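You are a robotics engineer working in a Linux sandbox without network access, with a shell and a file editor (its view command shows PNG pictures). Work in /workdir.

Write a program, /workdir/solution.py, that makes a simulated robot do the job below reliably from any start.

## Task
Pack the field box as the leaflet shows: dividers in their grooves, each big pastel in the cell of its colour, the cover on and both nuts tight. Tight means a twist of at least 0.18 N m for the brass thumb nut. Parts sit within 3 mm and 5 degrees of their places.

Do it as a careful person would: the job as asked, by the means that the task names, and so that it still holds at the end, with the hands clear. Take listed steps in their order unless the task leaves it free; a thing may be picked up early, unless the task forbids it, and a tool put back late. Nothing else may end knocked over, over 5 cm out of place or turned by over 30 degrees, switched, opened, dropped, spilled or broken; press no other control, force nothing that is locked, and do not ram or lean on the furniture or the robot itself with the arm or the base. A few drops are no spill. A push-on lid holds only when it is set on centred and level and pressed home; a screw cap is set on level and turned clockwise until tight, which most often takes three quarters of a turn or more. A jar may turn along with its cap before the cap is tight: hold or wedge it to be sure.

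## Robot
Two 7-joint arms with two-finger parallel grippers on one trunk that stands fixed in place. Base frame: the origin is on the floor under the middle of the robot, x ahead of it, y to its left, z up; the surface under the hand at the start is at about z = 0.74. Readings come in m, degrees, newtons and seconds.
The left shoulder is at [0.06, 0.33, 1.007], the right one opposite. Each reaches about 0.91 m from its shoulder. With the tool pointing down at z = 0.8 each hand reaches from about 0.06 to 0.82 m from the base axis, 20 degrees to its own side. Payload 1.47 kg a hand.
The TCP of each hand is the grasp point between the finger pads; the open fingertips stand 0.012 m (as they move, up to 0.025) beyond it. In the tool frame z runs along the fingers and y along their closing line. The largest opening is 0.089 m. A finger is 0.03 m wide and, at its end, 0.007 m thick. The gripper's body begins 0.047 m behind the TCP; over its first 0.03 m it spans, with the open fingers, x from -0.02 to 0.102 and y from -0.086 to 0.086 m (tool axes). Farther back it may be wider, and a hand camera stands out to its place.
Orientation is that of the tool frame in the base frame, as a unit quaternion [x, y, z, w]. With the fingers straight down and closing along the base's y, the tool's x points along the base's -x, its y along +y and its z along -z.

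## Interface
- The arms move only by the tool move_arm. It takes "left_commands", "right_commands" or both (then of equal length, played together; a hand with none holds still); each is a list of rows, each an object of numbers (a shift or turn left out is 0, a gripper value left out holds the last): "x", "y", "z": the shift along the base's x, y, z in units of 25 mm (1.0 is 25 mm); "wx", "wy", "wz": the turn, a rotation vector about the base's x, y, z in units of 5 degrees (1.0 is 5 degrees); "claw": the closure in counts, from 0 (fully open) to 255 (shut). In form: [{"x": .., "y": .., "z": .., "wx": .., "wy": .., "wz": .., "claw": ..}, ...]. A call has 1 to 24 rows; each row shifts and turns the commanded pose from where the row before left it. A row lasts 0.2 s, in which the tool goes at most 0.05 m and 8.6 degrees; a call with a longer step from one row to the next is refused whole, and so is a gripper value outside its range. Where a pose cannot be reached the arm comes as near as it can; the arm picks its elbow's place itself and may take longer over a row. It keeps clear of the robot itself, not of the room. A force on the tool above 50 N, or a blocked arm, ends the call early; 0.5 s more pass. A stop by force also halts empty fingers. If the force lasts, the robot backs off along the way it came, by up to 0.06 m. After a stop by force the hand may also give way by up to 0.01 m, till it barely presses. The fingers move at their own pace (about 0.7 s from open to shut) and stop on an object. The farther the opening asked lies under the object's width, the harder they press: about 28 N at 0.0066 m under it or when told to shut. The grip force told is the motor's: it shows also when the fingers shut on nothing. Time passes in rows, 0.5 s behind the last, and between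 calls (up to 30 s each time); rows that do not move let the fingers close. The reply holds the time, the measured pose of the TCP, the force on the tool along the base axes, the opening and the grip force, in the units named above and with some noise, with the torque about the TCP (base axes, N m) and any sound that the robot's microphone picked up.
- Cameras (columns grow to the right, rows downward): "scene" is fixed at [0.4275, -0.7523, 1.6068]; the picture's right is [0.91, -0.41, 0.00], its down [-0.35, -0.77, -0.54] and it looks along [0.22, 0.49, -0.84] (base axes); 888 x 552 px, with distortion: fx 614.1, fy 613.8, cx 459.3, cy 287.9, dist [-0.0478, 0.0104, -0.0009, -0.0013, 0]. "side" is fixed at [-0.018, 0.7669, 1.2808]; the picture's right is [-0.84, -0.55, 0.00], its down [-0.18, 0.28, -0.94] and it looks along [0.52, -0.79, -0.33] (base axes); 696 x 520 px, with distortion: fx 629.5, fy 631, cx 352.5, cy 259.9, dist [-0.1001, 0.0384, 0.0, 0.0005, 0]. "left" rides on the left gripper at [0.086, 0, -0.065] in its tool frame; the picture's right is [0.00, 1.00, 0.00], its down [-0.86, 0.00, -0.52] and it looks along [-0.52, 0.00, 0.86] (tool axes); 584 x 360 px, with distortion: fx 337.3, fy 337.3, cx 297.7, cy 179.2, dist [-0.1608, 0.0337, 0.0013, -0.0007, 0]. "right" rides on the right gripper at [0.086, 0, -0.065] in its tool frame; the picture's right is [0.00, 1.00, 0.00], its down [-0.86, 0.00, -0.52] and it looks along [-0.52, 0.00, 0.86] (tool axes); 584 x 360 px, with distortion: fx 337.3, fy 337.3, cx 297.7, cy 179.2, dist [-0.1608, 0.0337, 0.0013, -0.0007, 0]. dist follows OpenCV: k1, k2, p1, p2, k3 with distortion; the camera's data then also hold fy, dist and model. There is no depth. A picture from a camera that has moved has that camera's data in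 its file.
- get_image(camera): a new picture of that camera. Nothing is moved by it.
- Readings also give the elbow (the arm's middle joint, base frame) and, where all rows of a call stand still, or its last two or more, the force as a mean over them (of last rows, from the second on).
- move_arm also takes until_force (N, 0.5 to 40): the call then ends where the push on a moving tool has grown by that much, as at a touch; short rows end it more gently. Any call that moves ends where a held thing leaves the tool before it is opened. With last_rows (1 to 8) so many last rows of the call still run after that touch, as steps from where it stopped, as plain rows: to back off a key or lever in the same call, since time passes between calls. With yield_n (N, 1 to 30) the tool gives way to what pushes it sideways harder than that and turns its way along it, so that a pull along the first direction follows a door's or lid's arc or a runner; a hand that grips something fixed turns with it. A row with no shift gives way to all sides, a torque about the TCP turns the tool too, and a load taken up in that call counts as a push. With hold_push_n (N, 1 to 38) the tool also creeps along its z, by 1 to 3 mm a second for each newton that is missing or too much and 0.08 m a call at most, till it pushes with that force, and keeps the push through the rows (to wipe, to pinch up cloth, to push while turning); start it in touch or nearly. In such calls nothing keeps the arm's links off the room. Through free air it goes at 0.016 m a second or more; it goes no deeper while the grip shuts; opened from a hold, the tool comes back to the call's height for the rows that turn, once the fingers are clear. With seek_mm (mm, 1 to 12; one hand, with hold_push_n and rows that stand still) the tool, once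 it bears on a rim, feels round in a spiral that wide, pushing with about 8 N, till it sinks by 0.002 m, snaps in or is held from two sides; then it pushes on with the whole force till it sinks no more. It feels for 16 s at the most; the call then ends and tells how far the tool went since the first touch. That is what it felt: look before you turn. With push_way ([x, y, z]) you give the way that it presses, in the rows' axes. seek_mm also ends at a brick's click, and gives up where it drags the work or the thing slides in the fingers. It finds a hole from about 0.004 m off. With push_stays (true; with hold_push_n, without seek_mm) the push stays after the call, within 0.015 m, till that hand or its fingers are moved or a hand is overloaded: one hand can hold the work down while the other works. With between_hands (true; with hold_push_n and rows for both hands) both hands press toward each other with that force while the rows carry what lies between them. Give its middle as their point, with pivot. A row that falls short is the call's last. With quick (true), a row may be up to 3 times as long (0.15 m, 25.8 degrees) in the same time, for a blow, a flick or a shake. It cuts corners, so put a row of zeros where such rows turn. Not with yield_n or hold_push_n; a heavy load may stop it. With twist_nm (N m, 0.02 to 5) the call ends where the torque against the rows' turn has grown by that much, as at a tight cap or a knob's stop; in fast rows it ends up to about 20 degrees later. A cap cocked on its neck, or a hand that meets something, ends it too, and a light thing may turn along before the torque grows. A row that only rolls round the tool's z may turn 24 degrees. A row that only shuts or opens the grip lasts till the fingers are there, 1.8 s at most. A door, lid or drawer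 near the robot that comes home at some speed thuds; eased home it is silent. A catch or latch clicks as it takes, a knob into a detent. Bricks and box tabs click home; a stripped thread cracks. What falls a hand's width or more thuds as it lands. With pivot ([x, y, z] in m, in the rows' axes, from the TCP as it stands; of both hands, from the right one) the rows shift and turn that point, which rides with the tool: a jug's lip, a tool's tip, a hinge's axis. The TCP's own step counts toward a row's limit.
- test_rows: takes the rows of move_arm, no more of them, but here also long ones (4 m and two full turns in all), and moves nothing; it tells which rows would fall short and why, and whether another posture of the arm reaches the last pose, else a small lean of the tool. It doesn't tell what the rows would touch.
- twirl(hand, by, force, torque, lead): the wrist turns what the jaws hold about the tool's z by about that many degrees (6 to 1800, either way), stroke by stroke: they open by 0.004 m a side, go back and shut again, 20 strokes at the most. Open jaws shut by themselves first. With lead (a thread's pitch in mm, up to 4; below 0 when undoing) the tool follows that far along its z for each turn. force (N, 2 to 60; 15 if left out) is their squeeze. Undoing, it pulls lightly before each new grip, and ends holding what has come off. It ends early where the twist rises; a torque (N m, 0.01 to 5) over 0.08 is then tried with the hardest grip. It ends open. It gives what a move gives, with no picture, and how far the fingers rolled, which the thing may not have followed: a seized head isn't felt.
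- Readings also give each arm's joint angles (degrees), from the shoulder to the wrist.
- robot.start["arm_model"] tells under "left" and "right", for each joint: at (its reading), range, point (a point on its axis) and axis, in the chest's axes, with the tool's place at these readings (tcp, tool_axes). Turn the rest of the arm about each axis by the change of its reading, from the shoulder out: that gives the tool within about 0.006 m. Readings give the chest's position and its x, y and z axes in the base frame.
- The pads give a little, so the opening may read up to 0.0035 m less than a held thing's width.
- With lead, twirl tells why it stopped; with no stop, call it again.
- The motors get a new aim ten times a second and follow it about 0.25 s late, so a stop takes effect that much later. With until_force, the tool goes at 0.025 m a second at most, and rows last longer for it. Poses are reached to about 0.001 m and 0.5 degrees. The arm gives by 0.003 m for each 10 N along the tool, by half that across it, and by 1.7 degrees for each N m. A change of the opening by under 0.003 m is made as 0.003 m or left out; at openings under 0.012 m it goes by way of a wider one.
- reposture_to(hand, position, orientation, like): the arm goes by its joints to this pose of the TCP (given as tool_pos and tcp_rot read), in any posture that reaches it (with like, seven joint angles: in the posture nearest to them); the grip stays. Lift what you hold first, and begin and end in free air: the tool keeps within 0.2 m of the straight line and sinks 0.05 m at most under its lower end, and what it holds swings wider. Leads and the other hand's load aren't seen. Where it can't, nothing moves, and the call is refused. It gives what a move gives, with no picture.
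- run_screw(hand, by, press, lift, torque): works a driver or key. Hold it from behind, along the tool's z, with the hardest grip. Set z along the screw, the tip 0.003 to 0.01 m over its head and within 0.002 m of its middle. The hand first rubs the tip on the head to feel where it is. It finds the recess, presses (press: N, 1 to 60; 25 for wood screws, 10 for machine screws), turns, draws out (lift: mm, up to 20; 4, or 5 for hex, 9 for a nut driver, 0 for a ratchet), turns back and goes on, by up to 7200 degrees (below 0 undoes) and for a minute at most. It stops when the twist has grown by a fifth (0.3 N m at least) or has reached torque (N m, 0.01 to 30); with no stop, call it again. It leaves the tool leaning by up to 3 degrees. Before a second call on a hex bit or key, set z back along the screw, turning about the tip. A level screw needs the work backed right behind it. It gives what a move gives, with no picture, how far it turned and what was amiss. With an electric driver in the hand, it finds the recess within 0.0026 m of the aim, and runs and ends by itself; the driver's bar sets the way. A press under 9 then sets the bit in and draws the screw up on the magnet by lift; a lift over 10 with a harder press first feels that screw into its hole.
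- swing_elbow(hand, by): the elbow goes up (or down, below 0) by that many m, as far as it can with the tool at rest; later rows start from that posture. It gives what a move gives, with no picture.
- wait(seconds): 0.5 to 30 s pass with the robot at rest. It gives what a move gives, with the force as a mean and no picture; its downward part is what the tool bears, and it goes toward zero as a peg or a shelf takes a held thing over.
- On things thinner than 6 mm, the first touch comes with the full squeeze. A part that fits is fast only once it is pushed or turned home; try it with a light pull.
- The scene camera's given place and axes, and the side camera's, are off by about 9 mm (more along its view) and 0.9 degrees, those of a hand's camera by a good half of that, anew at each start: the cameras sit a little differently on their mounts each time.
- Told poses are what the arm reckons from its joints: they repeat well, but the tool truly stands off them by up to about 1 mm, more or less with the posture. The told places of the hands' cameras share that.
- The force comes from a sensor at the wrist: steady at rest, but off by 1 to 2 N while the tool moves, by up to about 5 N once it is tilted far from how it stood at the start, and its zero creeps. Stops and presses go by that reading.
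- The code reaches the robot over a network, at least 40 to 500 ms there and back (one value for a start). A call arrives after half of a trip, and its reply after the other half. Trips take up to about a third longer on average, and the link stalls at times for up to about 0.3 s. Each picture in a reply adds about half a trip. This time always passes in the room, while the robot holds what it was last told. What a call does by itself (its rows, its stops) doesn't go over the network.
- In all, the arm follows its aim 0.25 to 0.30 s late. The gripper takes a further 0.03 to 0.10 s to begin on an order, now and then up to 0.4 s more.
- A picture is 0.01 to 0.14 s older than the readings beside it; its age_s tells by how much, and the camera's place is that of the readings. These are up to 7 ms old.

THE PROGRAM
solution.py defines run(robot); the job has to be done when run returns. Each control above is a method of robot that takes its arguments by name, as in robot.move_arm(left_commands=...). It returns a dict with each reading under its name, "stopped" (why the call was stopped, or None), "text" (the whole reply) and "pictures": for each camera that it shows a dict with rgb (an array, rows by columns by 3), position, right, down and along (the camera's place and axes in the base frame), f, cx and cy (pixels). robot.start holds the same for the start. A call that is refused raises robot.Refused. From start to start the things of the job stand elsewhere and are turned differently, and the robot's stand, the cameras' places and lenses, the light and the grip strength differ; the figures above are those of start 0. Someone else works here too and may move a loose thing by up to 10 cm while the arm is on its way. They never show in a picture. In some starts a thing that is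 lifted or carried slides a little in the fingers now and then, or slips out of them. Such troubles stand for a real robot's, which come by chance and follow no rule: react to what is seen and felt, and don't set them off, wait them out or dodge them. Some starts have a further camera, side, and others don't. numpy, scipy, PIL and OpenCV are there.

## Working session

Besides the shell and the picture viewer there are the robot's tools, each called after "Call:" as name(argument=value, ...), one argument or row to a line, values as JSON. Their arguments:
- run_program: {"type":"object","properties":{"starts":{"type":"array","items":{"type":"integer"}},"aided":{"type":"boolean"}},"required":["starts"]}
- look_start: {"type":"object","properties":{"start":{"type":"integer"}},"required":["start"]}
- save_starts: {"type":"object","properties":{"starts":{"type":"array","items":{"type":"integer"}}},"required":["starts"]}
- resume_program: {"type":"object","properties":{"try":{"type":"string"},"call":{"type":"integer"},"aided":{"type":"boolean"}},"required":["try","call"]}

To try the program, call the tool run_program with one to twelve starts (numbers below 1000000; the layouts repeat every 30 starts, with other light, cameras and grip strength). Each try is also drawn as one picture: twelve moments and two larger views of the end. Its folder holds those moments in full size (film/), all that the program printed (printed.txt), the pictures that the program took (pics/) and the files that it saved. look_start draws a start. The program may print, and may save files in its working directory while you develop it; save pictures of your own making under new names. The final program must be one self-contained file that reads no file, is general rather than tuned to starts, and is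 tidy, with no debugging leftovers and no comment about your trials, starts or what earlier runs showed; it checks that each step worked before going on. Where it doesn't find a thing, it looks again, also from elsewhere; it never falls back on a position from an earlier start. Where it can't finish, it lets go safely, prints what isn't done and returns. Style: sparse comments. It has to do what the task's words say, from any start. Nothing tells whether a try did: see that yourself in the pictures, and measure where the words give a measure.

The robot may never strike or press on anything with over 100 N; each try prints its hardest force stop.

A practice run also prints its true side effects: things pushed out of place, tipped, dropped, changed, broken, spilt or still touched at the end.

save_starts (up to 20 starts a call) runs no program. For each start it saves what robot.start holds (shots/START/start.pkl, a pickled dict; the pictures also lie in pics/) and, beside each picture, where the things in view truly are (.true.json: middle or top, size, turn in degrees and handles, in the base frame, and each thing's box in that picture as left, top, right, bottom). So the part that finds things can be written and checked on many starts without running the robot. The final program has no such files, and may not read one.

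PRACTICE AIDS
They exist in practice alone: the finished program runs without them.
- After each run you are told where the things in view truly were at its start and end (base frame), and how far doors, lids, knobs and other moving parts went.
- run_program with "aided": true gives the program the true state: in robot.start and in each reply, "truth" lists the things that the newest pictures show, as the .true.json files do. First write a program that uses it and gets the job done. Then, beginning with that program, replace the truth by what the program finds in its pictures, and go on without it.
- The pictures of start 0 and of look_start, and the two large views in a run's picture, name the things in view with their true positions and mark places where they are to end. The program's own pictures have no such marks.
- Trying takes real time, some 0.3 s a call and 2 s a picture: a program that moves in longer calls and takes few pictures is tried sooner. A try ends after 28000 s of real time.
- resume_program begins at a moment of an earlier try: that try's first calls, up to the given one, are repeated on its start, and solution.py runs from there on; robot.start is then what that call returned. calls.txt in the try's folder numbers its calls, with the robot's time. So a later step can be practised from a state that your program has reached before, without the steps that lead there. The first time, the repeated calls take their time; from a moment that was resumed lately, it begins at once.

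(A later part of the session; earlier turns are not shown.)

```bash
cd /workdir; wc -l src/*.py; cat src/a_geo.py src/b_arm.py
```

```text
   85 src/a_geo.py
  145 src/b_arm.py
  140 src/c_shapes.py
  245 src/d_view.py
   61 src/e_site.py
  285 src/f_parts.py
  658 src/g_job.py
 1619 total
"""Packs the field box: dividers, pastels, cover and nuts, guided by the right hand's camera."""
import contextlib
import copy
import functools
import itertools
from collections import namedtuple

import cv2
import numpy as np
from scipy.optimize import linear_sum_assignment
from scipy.spatial import ConvexHull
from scipy.spatial.transform import Rotation

MM = 0.001
X, Y, Z = np.eye(3)


class Trouble(Exception):
    """A step did not work."""


# ---------------------------------------------------------------- frames

def frame(place=(0, 0, 0), turn=np.eye(3)):
    T = np.eye(4)
    T[:3, :3], T[:3, 3] = turn, place
    return T


def spin(axis, degrees):
    return Rotation.from_rotvec(np.radians(degrees) * np.asarray(axis, float)).as_matrix()


def twist(v):
    return frame(v[:3], Rotation.from_rotvec(v[3:]).as_matrix())


def untwist(T):
    return np.r_[T[:3, 3], Rotation.from_matrix(T[:3, :3]).as_rotvec()]


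def inverse(T):
    return frame(-T[:3, 3] @ T[:3, :3], T[:3, :3].T)


def apply(T, points):
    return np.asarray(points) @ T[:3, :3].T + T[:3, 3]


def shifted(T, by):
    return frame(T[:3, 3] + by, T[:3, :3])


def turned(T, yaw):
    return T @ frame(turn=spin(Z, yaw))


def apart(A, B):
    return np.linalg.norm(A[:3, 3] - B[:3, 3])


def unit(v):
    return v / np.maximum(np.linalg.norm(v, axis=-1, keepdims=True), 1e-12)


def heading(v):
    return np.degrees(np.arctan2(v[1], v[0]))


def wrapped(degrees, period=360):
    return (degrees + period / 2) % period - period / 2


def angle(a, b):
    return np.degrees(np.arctan2(np.linalg.norm(np.cross(a, b)), np.dot(a, b)))


def bend(a, b):
    """The shortest turn that takes direction a to direction b."""
    return spin(unit(np.cross(a, b)), angle(a, b))


def attitude(yaw, lean=0.0, roll=0.0):
    """Fingers down, camera on the side `yaw`; `lean` swings the fingertips towards that side."""
    return spin(Z, yaw) @ spin(Y, -lean) @ spin(X, roll) @ np.diag([1.0, -1.0, -1.0])


# ---------------------------------------------------------------- the arm

SHOULDER = np.array([0.06, -0.33, 1.007])
WIDTHS = np.array([0, 5.6, 11.6, 22.8, 32.8, 46.7, 68, 88.7]) * MM
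COUNTS = [255, 240, 220, 190, 160, 120, 60, 0]
TIPS = np.array([24.4, 25.2, 25.5, 25.2, 24.9, 23.4, 19.3, 12.4]) * MM
OPEN = WIDTHS[-1]


def tip(width):
    """How far the fingertips stand beyond the TCP."""
    return np.interp(width, WIDTHS, TIPS)


def claw(width):
    return {"claw": float(np.interp(width, WIDTHS, COUNTS))}


def azimuth(point):
    return heading(point - SHOULDER)


def swivel(T):
    """How far the hand is turned from facing away from the shoulder."""
    return wrapped(heading(bend(T[:3, 2], -Z) @ T[:3, 0]) - azimuth(T[:3, 3]))


def lean_and_yaw(T):
    """Splits an attitude so that blending two of them keeps the last joint in its range."""
    return np.r_[Rotation.from_matrix(bend(-Z, T[:3, 2])).as_rotvec(degrees=True), swivel(T) + azimuth(T[:3, 3])]


def reachable(T):
    """Whether the arm gets there with its elbow up and its wrist bent well away from straight."""
    down = T[:3, 2]
    flange = T[:3, 3] - 0.247 * down - SHOULDER
    wrist = flange - 0.076 * unit(flange - flange @ down * down)
    span = np.linalg.norm(wrist)
    if not 0.17 < span < 0.642 or abs(swivel(T)) > 150:
        return False
    forearm = angle(wrist, -Z) - np.degrees(np.arccos((span ** 2 + 0.0346) / (0.702 * span))) - 12
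    return np.degrees(np.arctan2(down @ unit(wrist * (1, 1, 0)), -down[2])) < forearm - 15


class Arm:
    def __init__(self, robot, side):
        self.robot, self.side, self.holding = robot, side, None
        self.note(robot.start)

    def read(self, name):
        return self.reply[f"{self.side}_{name}"]

    def note(self, reply):
        self.reply = reply
        self.T = frame(self.read("tool_pos"), Rotation.from_quat(self.read("tcp_rot")).as_matrix())
        self.width = self.read("gripper_width")

    def call(self, control, **arguments):
        """Tells why the call was stopped, if it was."""
        try:
            self.note(getattr(self.robot, control)(**arguments))
        except self.robot.Refused as refusal:
            raise Trouble(str(refusal)) from refusal
        if self.holding and self.width < self.holding / 2:
            self.holding = None
            raise Trouble("it slipped out of the fingers")
        return self.reply.get("stopped")

    def run(self, plan, **options):
        """Plays the rows that `plan` gives for the present pose; tells whether a touch ended them."""
        for _ in range(8):
            rows = plan()
            stopped = self.call("move_arm", **{f"{self.side}_commands": rows[:24]}, **options)
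            if "left the tool" in (stopped or ""):
                self.weigh()
            elif stopped and options:
                return True
            elif stopped:
                raise Trouble(stopped)
            elif len(rows) <= 24:
                return False
        raise Trouble("the arm does not get there")

    def rows(self, T, width, step):
        shift = T[:3, 3] - self.T[:3, 3]
        a, b = lean_and_yaw(self.T), lean_and_yaw(T)
        n = int(np.ceil(max(np.linalg.norm(shift) / step, np.linalg.norm(b - a) / 8, 1)))
        turns = [spin(v[:3], 1) @ attitude(v[3]) for v in np.linspace(a, b, n + 1)]
        rows = []
        for before, after in zip(turns, turns[1:]):
            turn = Rotation.from_matrix(after @ before.T).as_rotvec(degrees=True)
            rows.append(dict(zip(("x", "y", "z", "wx", "wy", "wz"), map(float, np.r_[shift / n / 0.025, turn / 5]))))
        if width is not None:
            rows[0].update(claw(width))
        return rows + [{"x": 0.0}] * (step > 5 * MM)

    def move(self, T, width=None, step=30 * MM, **options):
        return self.run(lambda: self.rows(T, width, step), **options)

    def steer(self, T, points, tolerance):
        """Brings these points of the tool's frame over where T has them; joints that stick make it take a few tries."""
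        for _ in range(10):
            if np.abs(apply(self.T, points) - apply(T, points))[:, :2].max() < tolerance:
                return
            self.move(self.T @ twist(0.6 * untwist(inverse(self.T) @ T)), step=3 * MM)

    def lower(self, height, force, step=MM):
        """Feels straight down to that height."""
        return self.feel(shifted(self.T, (height - self.T[2, 3]) * Z), force, step)

    def feel(self, T, force=2.5, step=MM):
        return self.move(T, step=step, until_force=force)

    def weigh(self):
        """The force on the resting hand."""
        self.call("wait", seconds=0.5)
        return np.array(self.read("ft_force"))

    def rise(self, by, step=10 * MM):
        self.move(shifted(self.T, by * Z), step=step)

    def grip(self, width):
        self.holding = None
        self.run(lambda: [claw(width)])

    def seize(self, width):
        """Shuts the fingers on something that wide."""
        opening = self.width
        self.grip(0)
        if not max(width - 4.5 * MM, width / 2) < self.width < width + 2.5 * MM:
            self.grip(opening)
            raise Trouble("the fingers did not close on it")
        self.holding = self.width

    def contorted(self):
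        joints = self.read("joint angles")
        return abs(joints[2]) > 50 or abs(joints[4]) > 90 or joints[5] < 5

    def posture(self, T, joints):
        stopped = self.call("reposture_to", hand=self.side, position=T[:3, 3].tolist(), like=list(map(float, joints)),
                            orientation=Rotation.from_matrix(T[:3, :3]).as_quat().tolist())
        if stopped:
            raise Trouble(stopped)
```

```bash
cd /workdir; cat src/c_shapes.py src/e_site.py src/f_parts.py
```

```text
# ---------------------------------------------------------------- shapes (sizes in mm)

def block(x, y, z):
    return np.array([x, y, z], float).T * MM


def slab(x, y, z):
    return block((-x, x), (-y, y), z)


def grid_on(bounds, counts):
    return bounds[0] + np.array(list(np.ndindex(*counts))) / (np.array(counts) - 1) * (bounds[1] - bounds[0])


def ring(radius, z, n):
    t = np.arange(n) * 2 * np.pi / n
    return np.c_[radius * np.cos(t), radius * np.sin(t), np.full(n, z)]


def closed(points):
    return [*points, points[0]]


def oblong(x, y, z):
    return closed([(x, y, z), (-x, y, z), (-x, -y, z), (x, -y, z)])


def twice(lines):
    return [np.array(line) * (s, s, 1) for line in lines for s in (1, -1)]


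def hidden(eye, points, blocks):
    """Which points have one of the blocks between themselves and the eye."""
    if not len(blocks):
        return np.zeros(len(points), bool)
    t = (np.asarray(blocks)[:, :, None] - points) / (unit(eye - points) + 1e-9)
    enter, leave = t.min(1).max(2), t.max(1).min(2)
    return ((leave - np.maximum(enter, 0) > 0.3 * MM) & (enter < np.linalg.norm(eye - points, axis=1))).any(0)


class Shape:
    """Short pieces of edge: sharp lines, rims with a known outside, and the hulls of rounded bodies."""

    def __init__(self, lines=(), blocks=(), rounds=(), rims=(), spacing=4.0):
        self.blocks = [b + np.array([[0.05], [-0.05]]) * MM for b in blocks]
        none = np.zeros(3)
        edges = [(a, b, none, none) for line in lines for a, b in zip(line, line[1:])]
        edges += [(a, b, outside, none) for a, b, outside in rims]
        for points in rounds:
            hull = ConvexHull(points)
            for i, j in np.ndindex(len(hull.simplices), 3):
                k = hull.neighbors[i, j]
                one, other = hull.equations[[i, k], :3]
                if i < k and one @ other < 0.9999:
                    edges.append((*points[np.delete(hull.simplices[i], j)], one, other))
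        pieces = []
        for a, b, one, other in np.array(edges, float):
            n = max(1, round(np.linalg.norm(b - a) / spacing))
            pieces += [((a + (b - a) * (i + 0.5) / n) * MM, (b - a) / n / 2 * MM, one, other) for i in range(n)]
        self.points, self.halves, self.one, self.other = np.array(pieces).transpose(1, 0, 2)

    def seen_from(self, eye):
        """The middles and half lengths of the visible pieces, and which way is out on an outline."""
        one, other = (np.sum((eye - self.points) * n, 1) for n in (self.one, self.other))
        keep = np.flatnonzero(one * other <= 0)
        keep = keep[~hidden(eye, self.points[keep], self.blocks)]
        return self.points[keep], self.halves[keep], (self.one + self.other)[keep]


def hand_blocks(width, margin=0.0):
    """The fingers in the tool frame."""
    y, z = width / 2 / MM, tip(width) / MM
    half = [block((-15, 15), (y, y + 7), (z - 40, z)), block((-8, 8), (y, y + 14), (z - 45, z - 9.5)),
            block((-18, 18), (y, y + 30), (-47, z - 41))]
    return [b + [[-margin], [margin]] for b in half + [np.sort(b * (1, -1, 1), 0) for b in half]]


def finger_shape():
    """The outline of the open fingers as the hand camera sees it."""
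    rims = [((11, 44.8, 11.9), (-11, 44.8, 11.9), Z), ((-15.35, 44.8, 6), (-15.35, 44.8, -14.5), -X),
            ((15, 52, 10), (15, 52, -2), Y), ((15, 47.5, 11.2), (15, 50, 11.2), Z), ((8, 58.2, -3), (8, 58.2, -20), Y)]
    return Shape(rims=[np.array(rim) * (1, s, 1) for rim in rims for s in (1, -1)], spacing=1.5)


def box_shape():
    """The origin is the middle of the rim; y runs from stud to stud."""
    notch = ((0, -2.45), (3.5, -2.45), (3.5, 2.45), (0, 2.45))
    side = [(70.1, -86.1, 0), *[(70.1 + d, y + s, 0) for y in (-44, 0, 44) for d, s in notch], (70.1, 86.1, 0),
            *[(-s, 86.1 + d, 0) for d, s in notch], (-70.1, 86.1, 0)]
    corners = [[(79, y, 0), (79, y, -33)] for y in (110, -110)]
    studs = [np.r_[ring(3, 0, 16), ring(3, 19, 16)] + (0, y, 0) for y in (100, -100)]
    return Shape(twice([side, *corners]) + [oblong(79, 110, 0)], [slab(79, 110, (-33, 0))], studs)


def divider_shapes(half, notches, rim, stand):
    """The divider, its ends and notches alone, and the divider between the battens of its stand.

    The origin is the middle of the top edge; x runs along it. The notches are cut into the edge at height `rim`.
    """
    back = -25 - rim
    stops = [-half, *[x + s for x in notches for s in (-2.5, 2.5)], half]
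    teeth = list(zip(stops[::2], stops[1::2]))
    blocks = [slab(half, 2, sorted((back, -12.5)))] + [block(t, (-2, 2), sorted((rim, -12.5))) for t in teeth]
    edges = [[(a, y, z), (b, y, z)] for a, b, z in [(*t, rim) for t in teeth] + [(-half, half, back)] for y in (2, -2)]
    marks = [closed([(x, 2, rim), (x, -2, rim), (x, -2, z), (x, 2, z)]) for x in stops for z in [back if abs(x) == half else -12.5]]
    battens = [[(-stand, y, -17), (stand, y, -17)] for y in (10.5, -10.5)]
    return (Shape(edges + marks, blocks), Shape(marks, blocks, spacing=1.4),
            Shape(edges + marks + battens, blocks + [slab(stand, 10.5, (-26, -17))]))


def cover_shape():
    """The origin is the middle of the plate's top; y runs from hole to hole."""
    holes = [closed(ring(3.9, 0, 16) + (0, y, 0)) for y in (99.8, -99.8)]
    handle = np.array(oblong(7.4, 39.4, 0) + oblong(7.4, 39.4, 26), float)
    return Shape([oblong(78.7, 110, 0), *holes], [slab(7, 39, (0, 25))], [handle])


def pastel_shape():
    """x runs along it; its back is flattened."""
    rings = [ring(r, s * x, 24) for r, x in ((11, 26), (8, 29)) for s in (1, -1)]
    return Shape(rounds=[np.minimum(np.concatenate(rings)[:, [2, 0, 1]], (99, 99, 10))], spacing=3)


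def nut_shapes():
    """The whole nut and its hole alone. The origin is its middle; z points from the boss to the top face."""
    drums = ((12.8, (-3.5, 7.5)), (7.9, (-7.5, -3.5)))
    lines = [closed(ring(r, z, n)) for r, z, n in ((3.1, 7.5, 12), (3.1, -7.5, 12), (12.8, 7.5, 24), (7.9, -7.5, 16))]
    blocks = [slab(x * r, y * r, z) for r, z in drums for x, y in ((0.92, 0.38), (0.7, 0.7), (0.38, 0.92))]
    hulls = [np.r_[ring(r, z[0], 24), ring(r, z[1], 24)] for r, z in drums]
    return Shape(lines, blocks, hulls, spacing=3), Shape(lines[:2], blocks)


def stud_shape():
    """The part that stands out of the cover, with the origin where the nut's middle belongs."""
    return Shape([], [slab(20, 20, (-20, -6))], [np.r_[ring(3, -14, 16), ring(3, 4.5, 16), ring(2, 5.5, 16)]], spacing=2)


FINGERS, BOX, STUD = finger_shape(), box_shape(), stud_shape()


# ---------------------------------------------------------------- the work place

TABLE, BOARD, FLOOR = -44 * MM, -33 * MM, -25 * MM
CELLS = [np.array([x, y, 0]) * MM for x in (36, -36) for y in (66, 22, -22, -66)]
WALLS = [block(x, (-110, 110), (-33, 0)) for x in ((-79, -70), (70, 79))]
WALLS += [block((-79, 79), y, (-33, 0)) for y in ((-110, -86), (86, 110))]
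PACKING_BOARD = block((-218, 102), (-380, 380), (-44, -33))
BOARD_TOP = block((-212, 96), (-374, 374), (-33, -33))
BATTENS, CRADLES = slab(88, 119, (-33, -24)), block((-85, 59), (-357, -154), (-33, -29.5))
STUDS = [block((-3, 3), (y - 3, y + 3), (0, 19)) for y in (100, -100)]


def within(T, bounds, point, margin=0.0):
    xy = apply(inverse(T), point)[:2]
    return (xy > bounds[0, :2] - margin).all() and (xy < bounds[1, :2] + margin).all()


@functools.lru_cache(None)
def hand_points(width):
    body = [block((-20, 38), (-86, 86), (-150, -47)), block((38, 104), (-25, 25), (-90, -47))]
    counts = [(7, 2, 2), (4, 4, 2), (7, 6, 2)] * 2 + [(4, 9, 2), (5, 3, 2)]
    return np.concatenate([grid_on(bounds, n) for bounds, n in zip(hand_blocks(width) + body, counts)])


class Relief:
    """How high things stand on the table, from blocks given with their poses."""

    def __init__(self, box, solids):
        self.box, self.boxes = box, []
        for T, bounds in solids:
            flat = spin(Z, heading(T[:3, 1]))
            corners = apply(T, grid_on(bounds, (2, 2, 2))) @ flat
            self.boxes.append((flat, corners.min(0), corners.max(0)))

    def heights(self, points, margin=0.0):
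        beyond = apply(inverse(self.box), points)[:, 0] - PACKING_BOARD[1, 0] - 5 * MM
        leaflet = 1.9 * np.maximum(beyond, 0)
        heights = self.box[2, 3] + TABLE + leaflet
        for flat, low, high in self.boxes:
            xy = points @ flat[:, :2]
            over = ((xy > low[:2] - margin) & (xy < high[:2] + margin)).all(1)
            heights[over] = np.maximum(heights[over], high[2])
        return heights

    def room(self, T, *widths):
        """How far the hand could sink from this pose before it meets something."""
        points = apply(T, np.concatenate([hand_points(width) for width in widths]))
        return np.min(points[:, 2] - self.heights(points, 1.5 * MM))


def outlook(point, distance, yaw, lean, aside=0.0):
    """A reachable pose from which the hand camera sees the point."""
    across = unit(np.cross(point - SHOULDER, Z))
    for extra in sorted(range(-20, 45, 4), key=abs):
        turn = spin(across, extra) @ attitude(yaw, lean)
        T = frame(point - turn @ (MOUNT[:3, 3] + distance * MOUNT[:3, 2] + aside * Y), turn)
        if reachable(T):
            return T
    raise Trouble("it is out of reach")


# ---------------------------------------------------------------- the parts

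# A way to hold a part: the tool's pose in its frame, whether it can go to its place like that,
# and how much farther the fingers may feel for what it lies on.
Hold = namedtuple("Hold", "cost tool width opening final further")


def hold(cost, tips, turn, width, opening, final=True, further=0):
    tool = frame(np.multiply(tips, MM) - turn[:, 2] * tip(width * MM), turn)
    return Hold(cost, tool, width * MM, opening * MM, final, further * MM)


def dip(lean):
    """How far, in mm, the corner of a leaning fingertip hangs below its middle."""
    return 15 * abs(np.sin(np.radians(lean)))


def upright(T, axis=0):
    """The same pose with the turn about one of its axes undone: x for a rod, z for a disc."""
    if axis == 0:
        y = unit(np.cross(Z, T[:3, 0]))
        return frame(T[:3, 3], np.c_[T[:3, 0], y, np.cross(T[:3, 0], y)])
    return frame(T[:3, 3], spin(Z, heading(T[:3, 2])) @ spin(Y, angle(T[:3, 2], Z)))


class Part:
    """`target` is its place in the box's frame. From above it shows as an oblong of `size`, `rise` over the board.

    A part that has `strayed` was last seen there, and may now lie anywhere and anyhow.
    """
    yaws, flips, by_colour, least = np.arange(0, 180, 10), (0, 180), False, 0.45

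    def __init__(self, name, target):
        self.name, self.target = name, target
        self.pose, self.strayed, self.done = None, None, False

    def solids(self):
        return [(self.pose, bounds) for bounds in self.bulk if self.pose is not None]

    def grasps(self):
        return [(turned(self.pose, flip), way) for flip in self.flips for way in self.holds]

    def masks(self, views):
        for view in views:
            if self.name not in view.masks:
                view.masks[self.name] = self.mask(view)
        return [view.masks[self.name] for view in views]

    def follow(self, views, T, prior, reaches, **options):
        images = [None] * len(views) + (self.masks(views) if self.by_colour else [])
        return fit((views * 2)[:len(images)], self.shape, T, prior, reaches, images, **options)

    def gripped(self, held, way):
        """Its pose in the tool's frame once the pads have drawn it to their middle."""
        if not way.final:
            return held
        return frame(held[:3, 3] * (1, 0, 1), bend(held[:3, 1], inverse(way.tool)[:3, 1]) @ held[:3, :3])

    def in_hand(self, view, T):
        return self.follow([view], T, self.play, (14, 9, 6, 4, 3, 2.5))

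    def at(self, views, T, **options):
        """Measures it at its place."""
        return self.follow(views, T, self.room, (9, 6, 4, 3, 2.5), **options)

    def levelling(self, T):
        return bend(T[:3, 0], unit(T[:3, 0] * (1, 1, 0)))


def rolled(T, roll):
    """A divider's pose turned about its middle line."""
    return T @ frame(-12.5 * MM * Z, spin(X, roll)) @ frame(12.5 * MM * Z)


def divider_holds():
    """From the top as it goes into the box; else by its faces or edges, any way round, for the left hand to right it."""
    holds = [hold(i + lean / 10 + (opening < 20), (shift, 0, -14), attitude(0, lean), 4, opening)
             for i, shift in enumerate((26, 32, 21)) for lean in (0, 4, 8) for opening in (20, 13)]
    shifts = (0, 12, -12, 24, -24, 36, -36, 48, -48, 58, -58, 66, -66)
    sides = ((0, 4, 20, 3), (180, 4, 20, 3), (90, 25, 40, 0), (-90, 25, 40, 0), (90, 25, 31, 0), (-90, 25, 31, 0))
    for shift, roll, lean in itertools.product(shifts, (0, 15, -15, 30, -30), (0, 8, 16, -8)):
        cost = 4 + abs(shift - 12) / 40 + abs(lean) / 10 + abs(roll) / 10
        for side, width, opening, reach in sides:
            tips = spin(X, side) @ (shift, 0, dip(lean) + reach) - 12.5 * Z
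            holds.append(hold(cost + (opening == 31) / 2, tips, spin(X, side + roll) @ attitude(0, lean), width, opening, False, 3))
    return holds


class Divider(Part):
    """`rest` is where in the box's frame the hand is when it stands it on a wall; `home` is its pose in its stand."""
    rise, yaws, least, holds = 10 * MM, np.arange(0, 180, 4), 0.58, divider_holds()
    room, slack = spread((3, 3, 4), (0.01, 3, 2)), spread((2.8, 2, 3), (999, 1.5, 2))

    def __init__(self, name, target, rest, half, notches, rim, stand):
        super().__init__(name, target)
        self.shape, self.marks, self.standing = divider_shapes(half, notches, rim, stand)
        self.size, self.bulk = ((half + stand) * MM, 20 * MM), [slab(half, 2, (-25, 0))]
        self.hull = Shape(rounds=[grid_on(self.bulk[0], (2, 2, 2)) / MM])
        self.guides = block((-half, half), (0, 0), (-25, -25))
        self.stand, self.home, self.rest = slab(stand, 10.5, (-25, -17)), None, np.multiply(rest, MM)
        self.battens = [block((-stand, stand), y, (-25, -17)) for y in ((-10.5, -3), (3, 10.5))]
        self.by_end = hold(0, (17 - half, 0, -12.5), attitude(180, -90), 4, 40)

    def mask(self, view):
        """Its light wood differs from the box's by its hue."""
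        tint = view.tint()
        hue, depth = np.degrees(np.arctan2(tint[..., 1], tint[..., 0])), np.linalg.norm(tint, axis=2)
        return (np.clip(2.2 - np.abs(hue - 58.5) / 4.5, 0, 1) * np.clip(4.2 - np.abs(depth - 0.6) * 10, 0, 1)).astype(np.float32)

    def wooden(self, views, T, covers=()):
        """How well the worst stretch of it shows the colour of its wood."""
        half, shares = self.bulk[0][1, 0] / MM, []
        for x in np.linspace(12 - half, half - 12, 6):
            points = apply(T, grid_on(block((x - 9, x + 9), (0, 0), (-21, -4)), (6, 2, 5)))
            seen = np.concatenate([sample(mask, view.project(points))[view.shows(points, covers)]
                                   for view, mask in zip(views, self.masks(views))])
            shares.append(seen.mean() if len(seen) > 20 else 0.7)
        return min(shares)

    def slides(self, views, T, reach, **options):
        """Fits of its ends and notches, sought along its length."""
        guesses = [T @ frame(x * MM * X) for x in sorted(range(-reach, reach + 1, 3), key=abs)]
        return [fit(views, self.marks, guess, spread((3, 0.001, 0.001), 0.001), (5, 3, 2), **options) for guess in guesses]

    def slide(self, views, T, reach, **options):
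        return best(self.slides(views, T, reach, **options))

    def evenness(self, view, T):
        """Whether the end that faces the camera is as light at its foot as halfway up; a groove behind it is not."""
        x = self.bulk[0][1, 0] / MM * np.sign(apply(inverse(T), view.camera[:3, 3])[0])
        foot, middle = (sample(view.image, view.project(apply(T, grid_on(block((x, x), (-1, 1), z), (2, 3, 4))))).mean()
                        for z in ((-23, -20), (-14, -8)))
        return min(1, foot / middle / 0.8)

    def measure(self, views, T, ground):
        guesses = [T @ frame((0, y * MM, 15 * MM), spin(Z, yaw)) for y in (0, -3, 3, -6, 6) for yaw in (0, -2, 2)]
        T, _ = best(fit(views, self.standing, guess, spread((0.01, 3, 0.5), (0.01, 0.01, 2)), (5, 3, 2.5)) for guess in guesses)
        T, ends = self.slide(views, T, 33, covers=[(T, [self.stand])])
        T, edges = fit(views, self.standing, T, spread((0.01, 2, 1), (0.01, 0.01, 1)), (4, 3, 2.5))
        return self.slide(views, T, 0, covers=[(T, [self.stand])])[0], edges * min(1, 0.3 + ends)

    def tumbled(self, views, T, ground, **options):
        rough = []
        for roll, pitch in itertools.product((90, 45, 0, -45), (0, 14, -14)):
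            guess = rolled(T @ frame(turn=spin(Y, pitch)) @ frame(12.5 * MM * Z), roll)
            guess, _ = fit(views, self.hull, guess, spread(8, (20, 10, 10)), (16, 10, 6), self.masks(views), **options)
            rough.append(fit(views, self.shape, guess, spread((0.01, 4, 4), (15, 5, 5)), (7, 5, 3), **options))
        poses = [self.slide(views, rolled(T, roll), 24, **options)[0] for T, _ in ranked(rough)[:2] for roll in (0, 180)]
        if self.home is not None and within(self.home, self.stand, T[:3, 3], 10 * MM):
            poses.append(self.measure(views, shifted(self.home, -15 * MM * Z), ground)[0])
        return best(self.refine(views, T, **options) for T in poses)

    def refine(self, views, T, **options):
        T, edges = fit(views, self.shape, T, spread(2, (6, 2, 2)), (4, 3, 2.5), **options)
        T, ends = self.slide(views, T, 0, **options)
        return T, np.sqrt(edges * ends) * min(1, self.wooden(views, T, **options) / 0.75)

    def gripped(self, held, way):
        across = held[:3, 1 if way.width < 10 * MM else 2]
        turn = bend(across, Y * np.sign(across[1])) @ held[:3, :3]
        return frame(apply(held, -12.5 * MM * Z) * (1, 0, 1), turn) @ frame(12.5 * MM * Z)

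    def in_hand(self, view, T):
        T, _ = fit([view], self.shape, T, spread((0.01, 0.5, 0.01), (0.2, 0.01, 0.5)), (6, 4, 2.5))
        seen, agreement = best((S, share * self.evenness(view, S)) for S, share in self.slides([view], T, 12))
        return shifted(T, (seen - T)[:3, 3] / 2) if apart(seen, T) < 1.5 * MM else seen, agreement


def pastel_holds():
    holds = []
    for lean, roll, depth, opening in itertools.product((18, 12, 6, 0, 26, -8, -16), (0, 8, -8, 16, -16, 24, -24), (2.5, 1), (34, 27)):
        cost = abs(lean - 18) / 30 + abs(roll) / 10 + (2.5 - depth) * 0.4 + (opening < 34) * 0.7
        turn = spin(X, roll) @ attitude(0, lean)
        tips = spin(X, roll) @ (lean / 3, 0, dip(lean) / 2 - depth)
        holds += [hold(cost + abs(shift) / 12 + 4 * bool(roll), shift * X + tips, turn, 22.5, opening, not roll and abs(shift) < 10)
                  for shift in (0, 7, -7, 14, -14, 22, -22)]
        if abs(roll) < 10:
            turn = attitude(90, lean, roll)
            holds += [hold(cost + 8, shift * Y + depth * turn[:, 2], turn, 60, opening + 38, False) for shift in (0, 5, -5, 9, -9)]
    return holds


class Pastel(Part):
    shape, size, rise, bulk = pastel_shape(), (56 * MM, 20 * MM), 9.5 * MM, [slab(30, 11.2, (-10, 11))]
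    play, room = spread((5, 0.5, 0.01), (0.01, 0.01, 1)), spread((4, 3, 0.5), (0.01, 0.01, 6))
    slack, by_colour, holds = spread((1.4, 1.5, 4), (999, 999, 3)), True, pastel_holds()
    pinches = [hold(0, (12 * np.sign(lean), 0, dip(lean) + 3), attitude(0, lean), 20.5, 24.5) for lean in (28, 22, -24, 16)]

    def __init__(self, colour, target):
        super().__init__(colour + " pastel", target)
        self.colour, self.nudges = colour, 0

    def mask(self, view):
        return view.like(self.colour, ignore=["brass"])

    def measure(self, views, T, ground, **options):
        T, _ = fit(views, self.shape, T, spread(10, (0.01, 15, 10)), (20, 14, 9, 6), self.masks(views), **options)
        T, _ = self.follow(views, upright(T), spread(5, (0.01, 15, 5)), (5, 4, 3), **options)
        ends = apply(T, (-27 * MM * X, 27 * MM * X))
        rest = ground(ends) + self.rise
        ends[:, 2] = np.where(ends[:, 2] < rest + 2 * MM, rest, ends[:, 2])
        T = upright(frame(ends.mean(0), bend(X, ends[1] - ends[0])))
        return self.follow(views, T, spread((3, 3, 0.01), (0.01, 0.01, 3)), (4, 3, 2.5), **options)

    def tumbled(self, views, T, ground, **options):
        return best(self.measure(views, T @ frame(turn=spin(Y, pitch)), ground, **options) for pitch in (0, 25, -25, 55, -55))

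    def in_hand(self, view, T):
        """Its round ends show only a clear slide."""
        seen, agreement = super().in_hand(view, T)
        return seen if apart(seen, T) > 2.5 * MM else T, agreement

    def at(self, views, T, **options):
        return best(self.follow(views, T @ frame(y * MM * Y), self.room, (9, 6, 4, 3, 2.5), **options) for y in (0, -4, 4, -8, 8))


class Cover(Part):
    shape, size, rise = cover_shape(), (18 * MM, 80 * MM), 26 * MM
    guides = block((0, 0), (-100, 100), (-6, -6))
    bulk, yaws = [slab(79, 110, (-6, 0)), slab(7.5, 40, (0, 26))], np.arange(0, 180, 6)
    play, room, slack = spread((3, 1, 1.5), (1, 3, 1)), spread(5, 3), spread((2.5, 2.5, 1.5), (0.8, 1.2, 2))
    holds = [hold(abs(lean - 22) / 10, (0, 0, 15) + 8 * attitude(0, lean)[:, 2], attitude(0, lean), 80, 89) for lean in range(4, 47, 6)]

    def mask(self, view):
        level = view.image.mean(2) + 1
        around = cv2.morphologyEx(level, cv2.MORPH_CLOSE, np.ones((61, 61)))
        return 1 - view.like("wood", "brass") * np.clip(level / around * 5 - 3.2, 0, 1)

    def measure(self, views, T, ground):
        guesses = [T @ frame((x * MM, y * MM, -20 * MM)) for x, y in ((0, 0), (6, 0), (-6, 0), (0, 6), (0, -6))]
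        fits = [self.follow(views, guess, spread((10, 10, 1), (0.5, 0.5, 5)), (16, 10, 6, 4)) for guess in guesses]
        return self.follow(views, best(fits)[0], spread(3, 2), (4, 3, 2.5))

    def tumbled(self, views, T, ground, **options):
        guesses = [T @ frame(turn=spin(X, a) @ spin(Y, b)) @ frame((0, y * MM, -20 * MM))
                   for a in (0, 8, -8, 16, -16) for b in (0, 10, -10, 20, -20) for y in (-5, 5)]
        fits = [self.follow(views, guess, spread(8, 6), (20, 14, 9, 6, 4)) for guess in guesses]
        return best(self.follow(views, T, spread(3, 2), (6, 4, 3, 2.5)) for T, _ in ranked(fits)[:4])


class Nut(Part):
    (shape, hole), size, rise, bulk = nut_shapes(), (20 * MM, 20 * MM), 6 * MM, [slab(12.8, 12.8, (-7.5, 7.5))]
    yaws, flips, guides = [0], range(0, 360, 15), block((0,), (0,), (-7.5,))
    play, room, slack = spread((2, 0.5, 0.01), 0.01), spread(4, (4, 4, 0.01)), spread((2.5, 2.5, 1.5), (5, 5, 999))
    holds = [hold(abs(shift) / 3 + (4.5 - depth) + (opening < 38), (shift, 0, -depth), attitude(0), 25.5, opening, abs(shift) < 10)
             for shift in (0, 4, -4, 8, -8, 12, -12) for depth in (4.5, 3, 1.5) for opening in (38, 31)]
    righting = [hold(max(lean - 55, -30 - lean, 0) / 5 + abs(lean) / 50 + abs(shift) / 4 + (6 - depth) / 2 + (opening < 38),
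                     2 * Z + attitude(0, lean) @ (shift, 0, depth), attitude(0, lean), 25.5, opening, False)
                for lean in range(-175, 180, 7) for shift in (0, 4, -4, 8, -8) for depth in (6, 3, 0.5) for opening in (38, 31)]
    turning = hold(0, (0, 0, -3), attitude(0), 25.5, 34)

    def grasps(self):
        """One that lies upside down is treated as tipped a little, to whichever side suits."""
        tilt = angle(self.pose[:3, 2], Z)
        if tilt < 1:
            return super().grasps()
        poses = [frame(self.pose[:3, 3], spin(Z, yaw) @ spin(Y, 176)) for yaw in range(0, 360, 45)] if tilt > 179 else [self.pose]
        return [(turned(T, flip), way) for T in poses for flip in (0, 180) for way in self.righting]

    def mask(self, view):
        white = view.rgb / view.light[0]
        glare = np.clip((view.rgb[..., :2].min(2) - 215) / 20, 0, 1) * np.clip((tint_of(white)[..., 1] - 0.04) / 0.08, 0, 1)
        return np.maximum(view.like("brass", ignore=["yellow"]), glare).astype(np.float32)

    def measure(self, views, T, ground, **options):
        masks = self.masks(views)
        turns = [np.eye(3), spin(X, 180)] + [spin(Z, a) @ spin(Y, t) for t in (35, 85, 135) for a in range(0, 360, 45)]
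        fits = []
        for turn in turns:
            rough, _ = fit(views, self.shape, frame(T[:3, 3], turn), spread(8, (25, 25, 0.01)), (16, 10, 6), masks, **options)
            fits.append(self.follow(views, rough, spread(3, (15, 15, 0.01)), (4, 3, 2.5), **options))
        T, agreement = best(self.follow(views, T, spread(3, (15, 15, 0.01)), (5, 3, 2.5), **options) for T, _ in ranked(fits)[:4])
        if 10 < angle(T[:3, 2], Z) < 170:
            return upright(T, 2), agreement
        face = apply(T, 7.5 * MM * Z if T[2, 2] > 0 else -3.5 * MM * Z)
        level = [self.follow(views, frame(face - rise * MM * Z, turn), spread(2, 0.0001), (4, 3, 2.5), **options)
                 for rise, turn in zip((7.5, 3.5), turns)]
        return max(level, key=lambda found: found[1] * fit(views, self.hole, found[0], spread(0.01, 0.01), (3,), **options)[1])

    tumbled = measure

    def levelling(self, T):
        return bend(T[:3, 2], Z)
```

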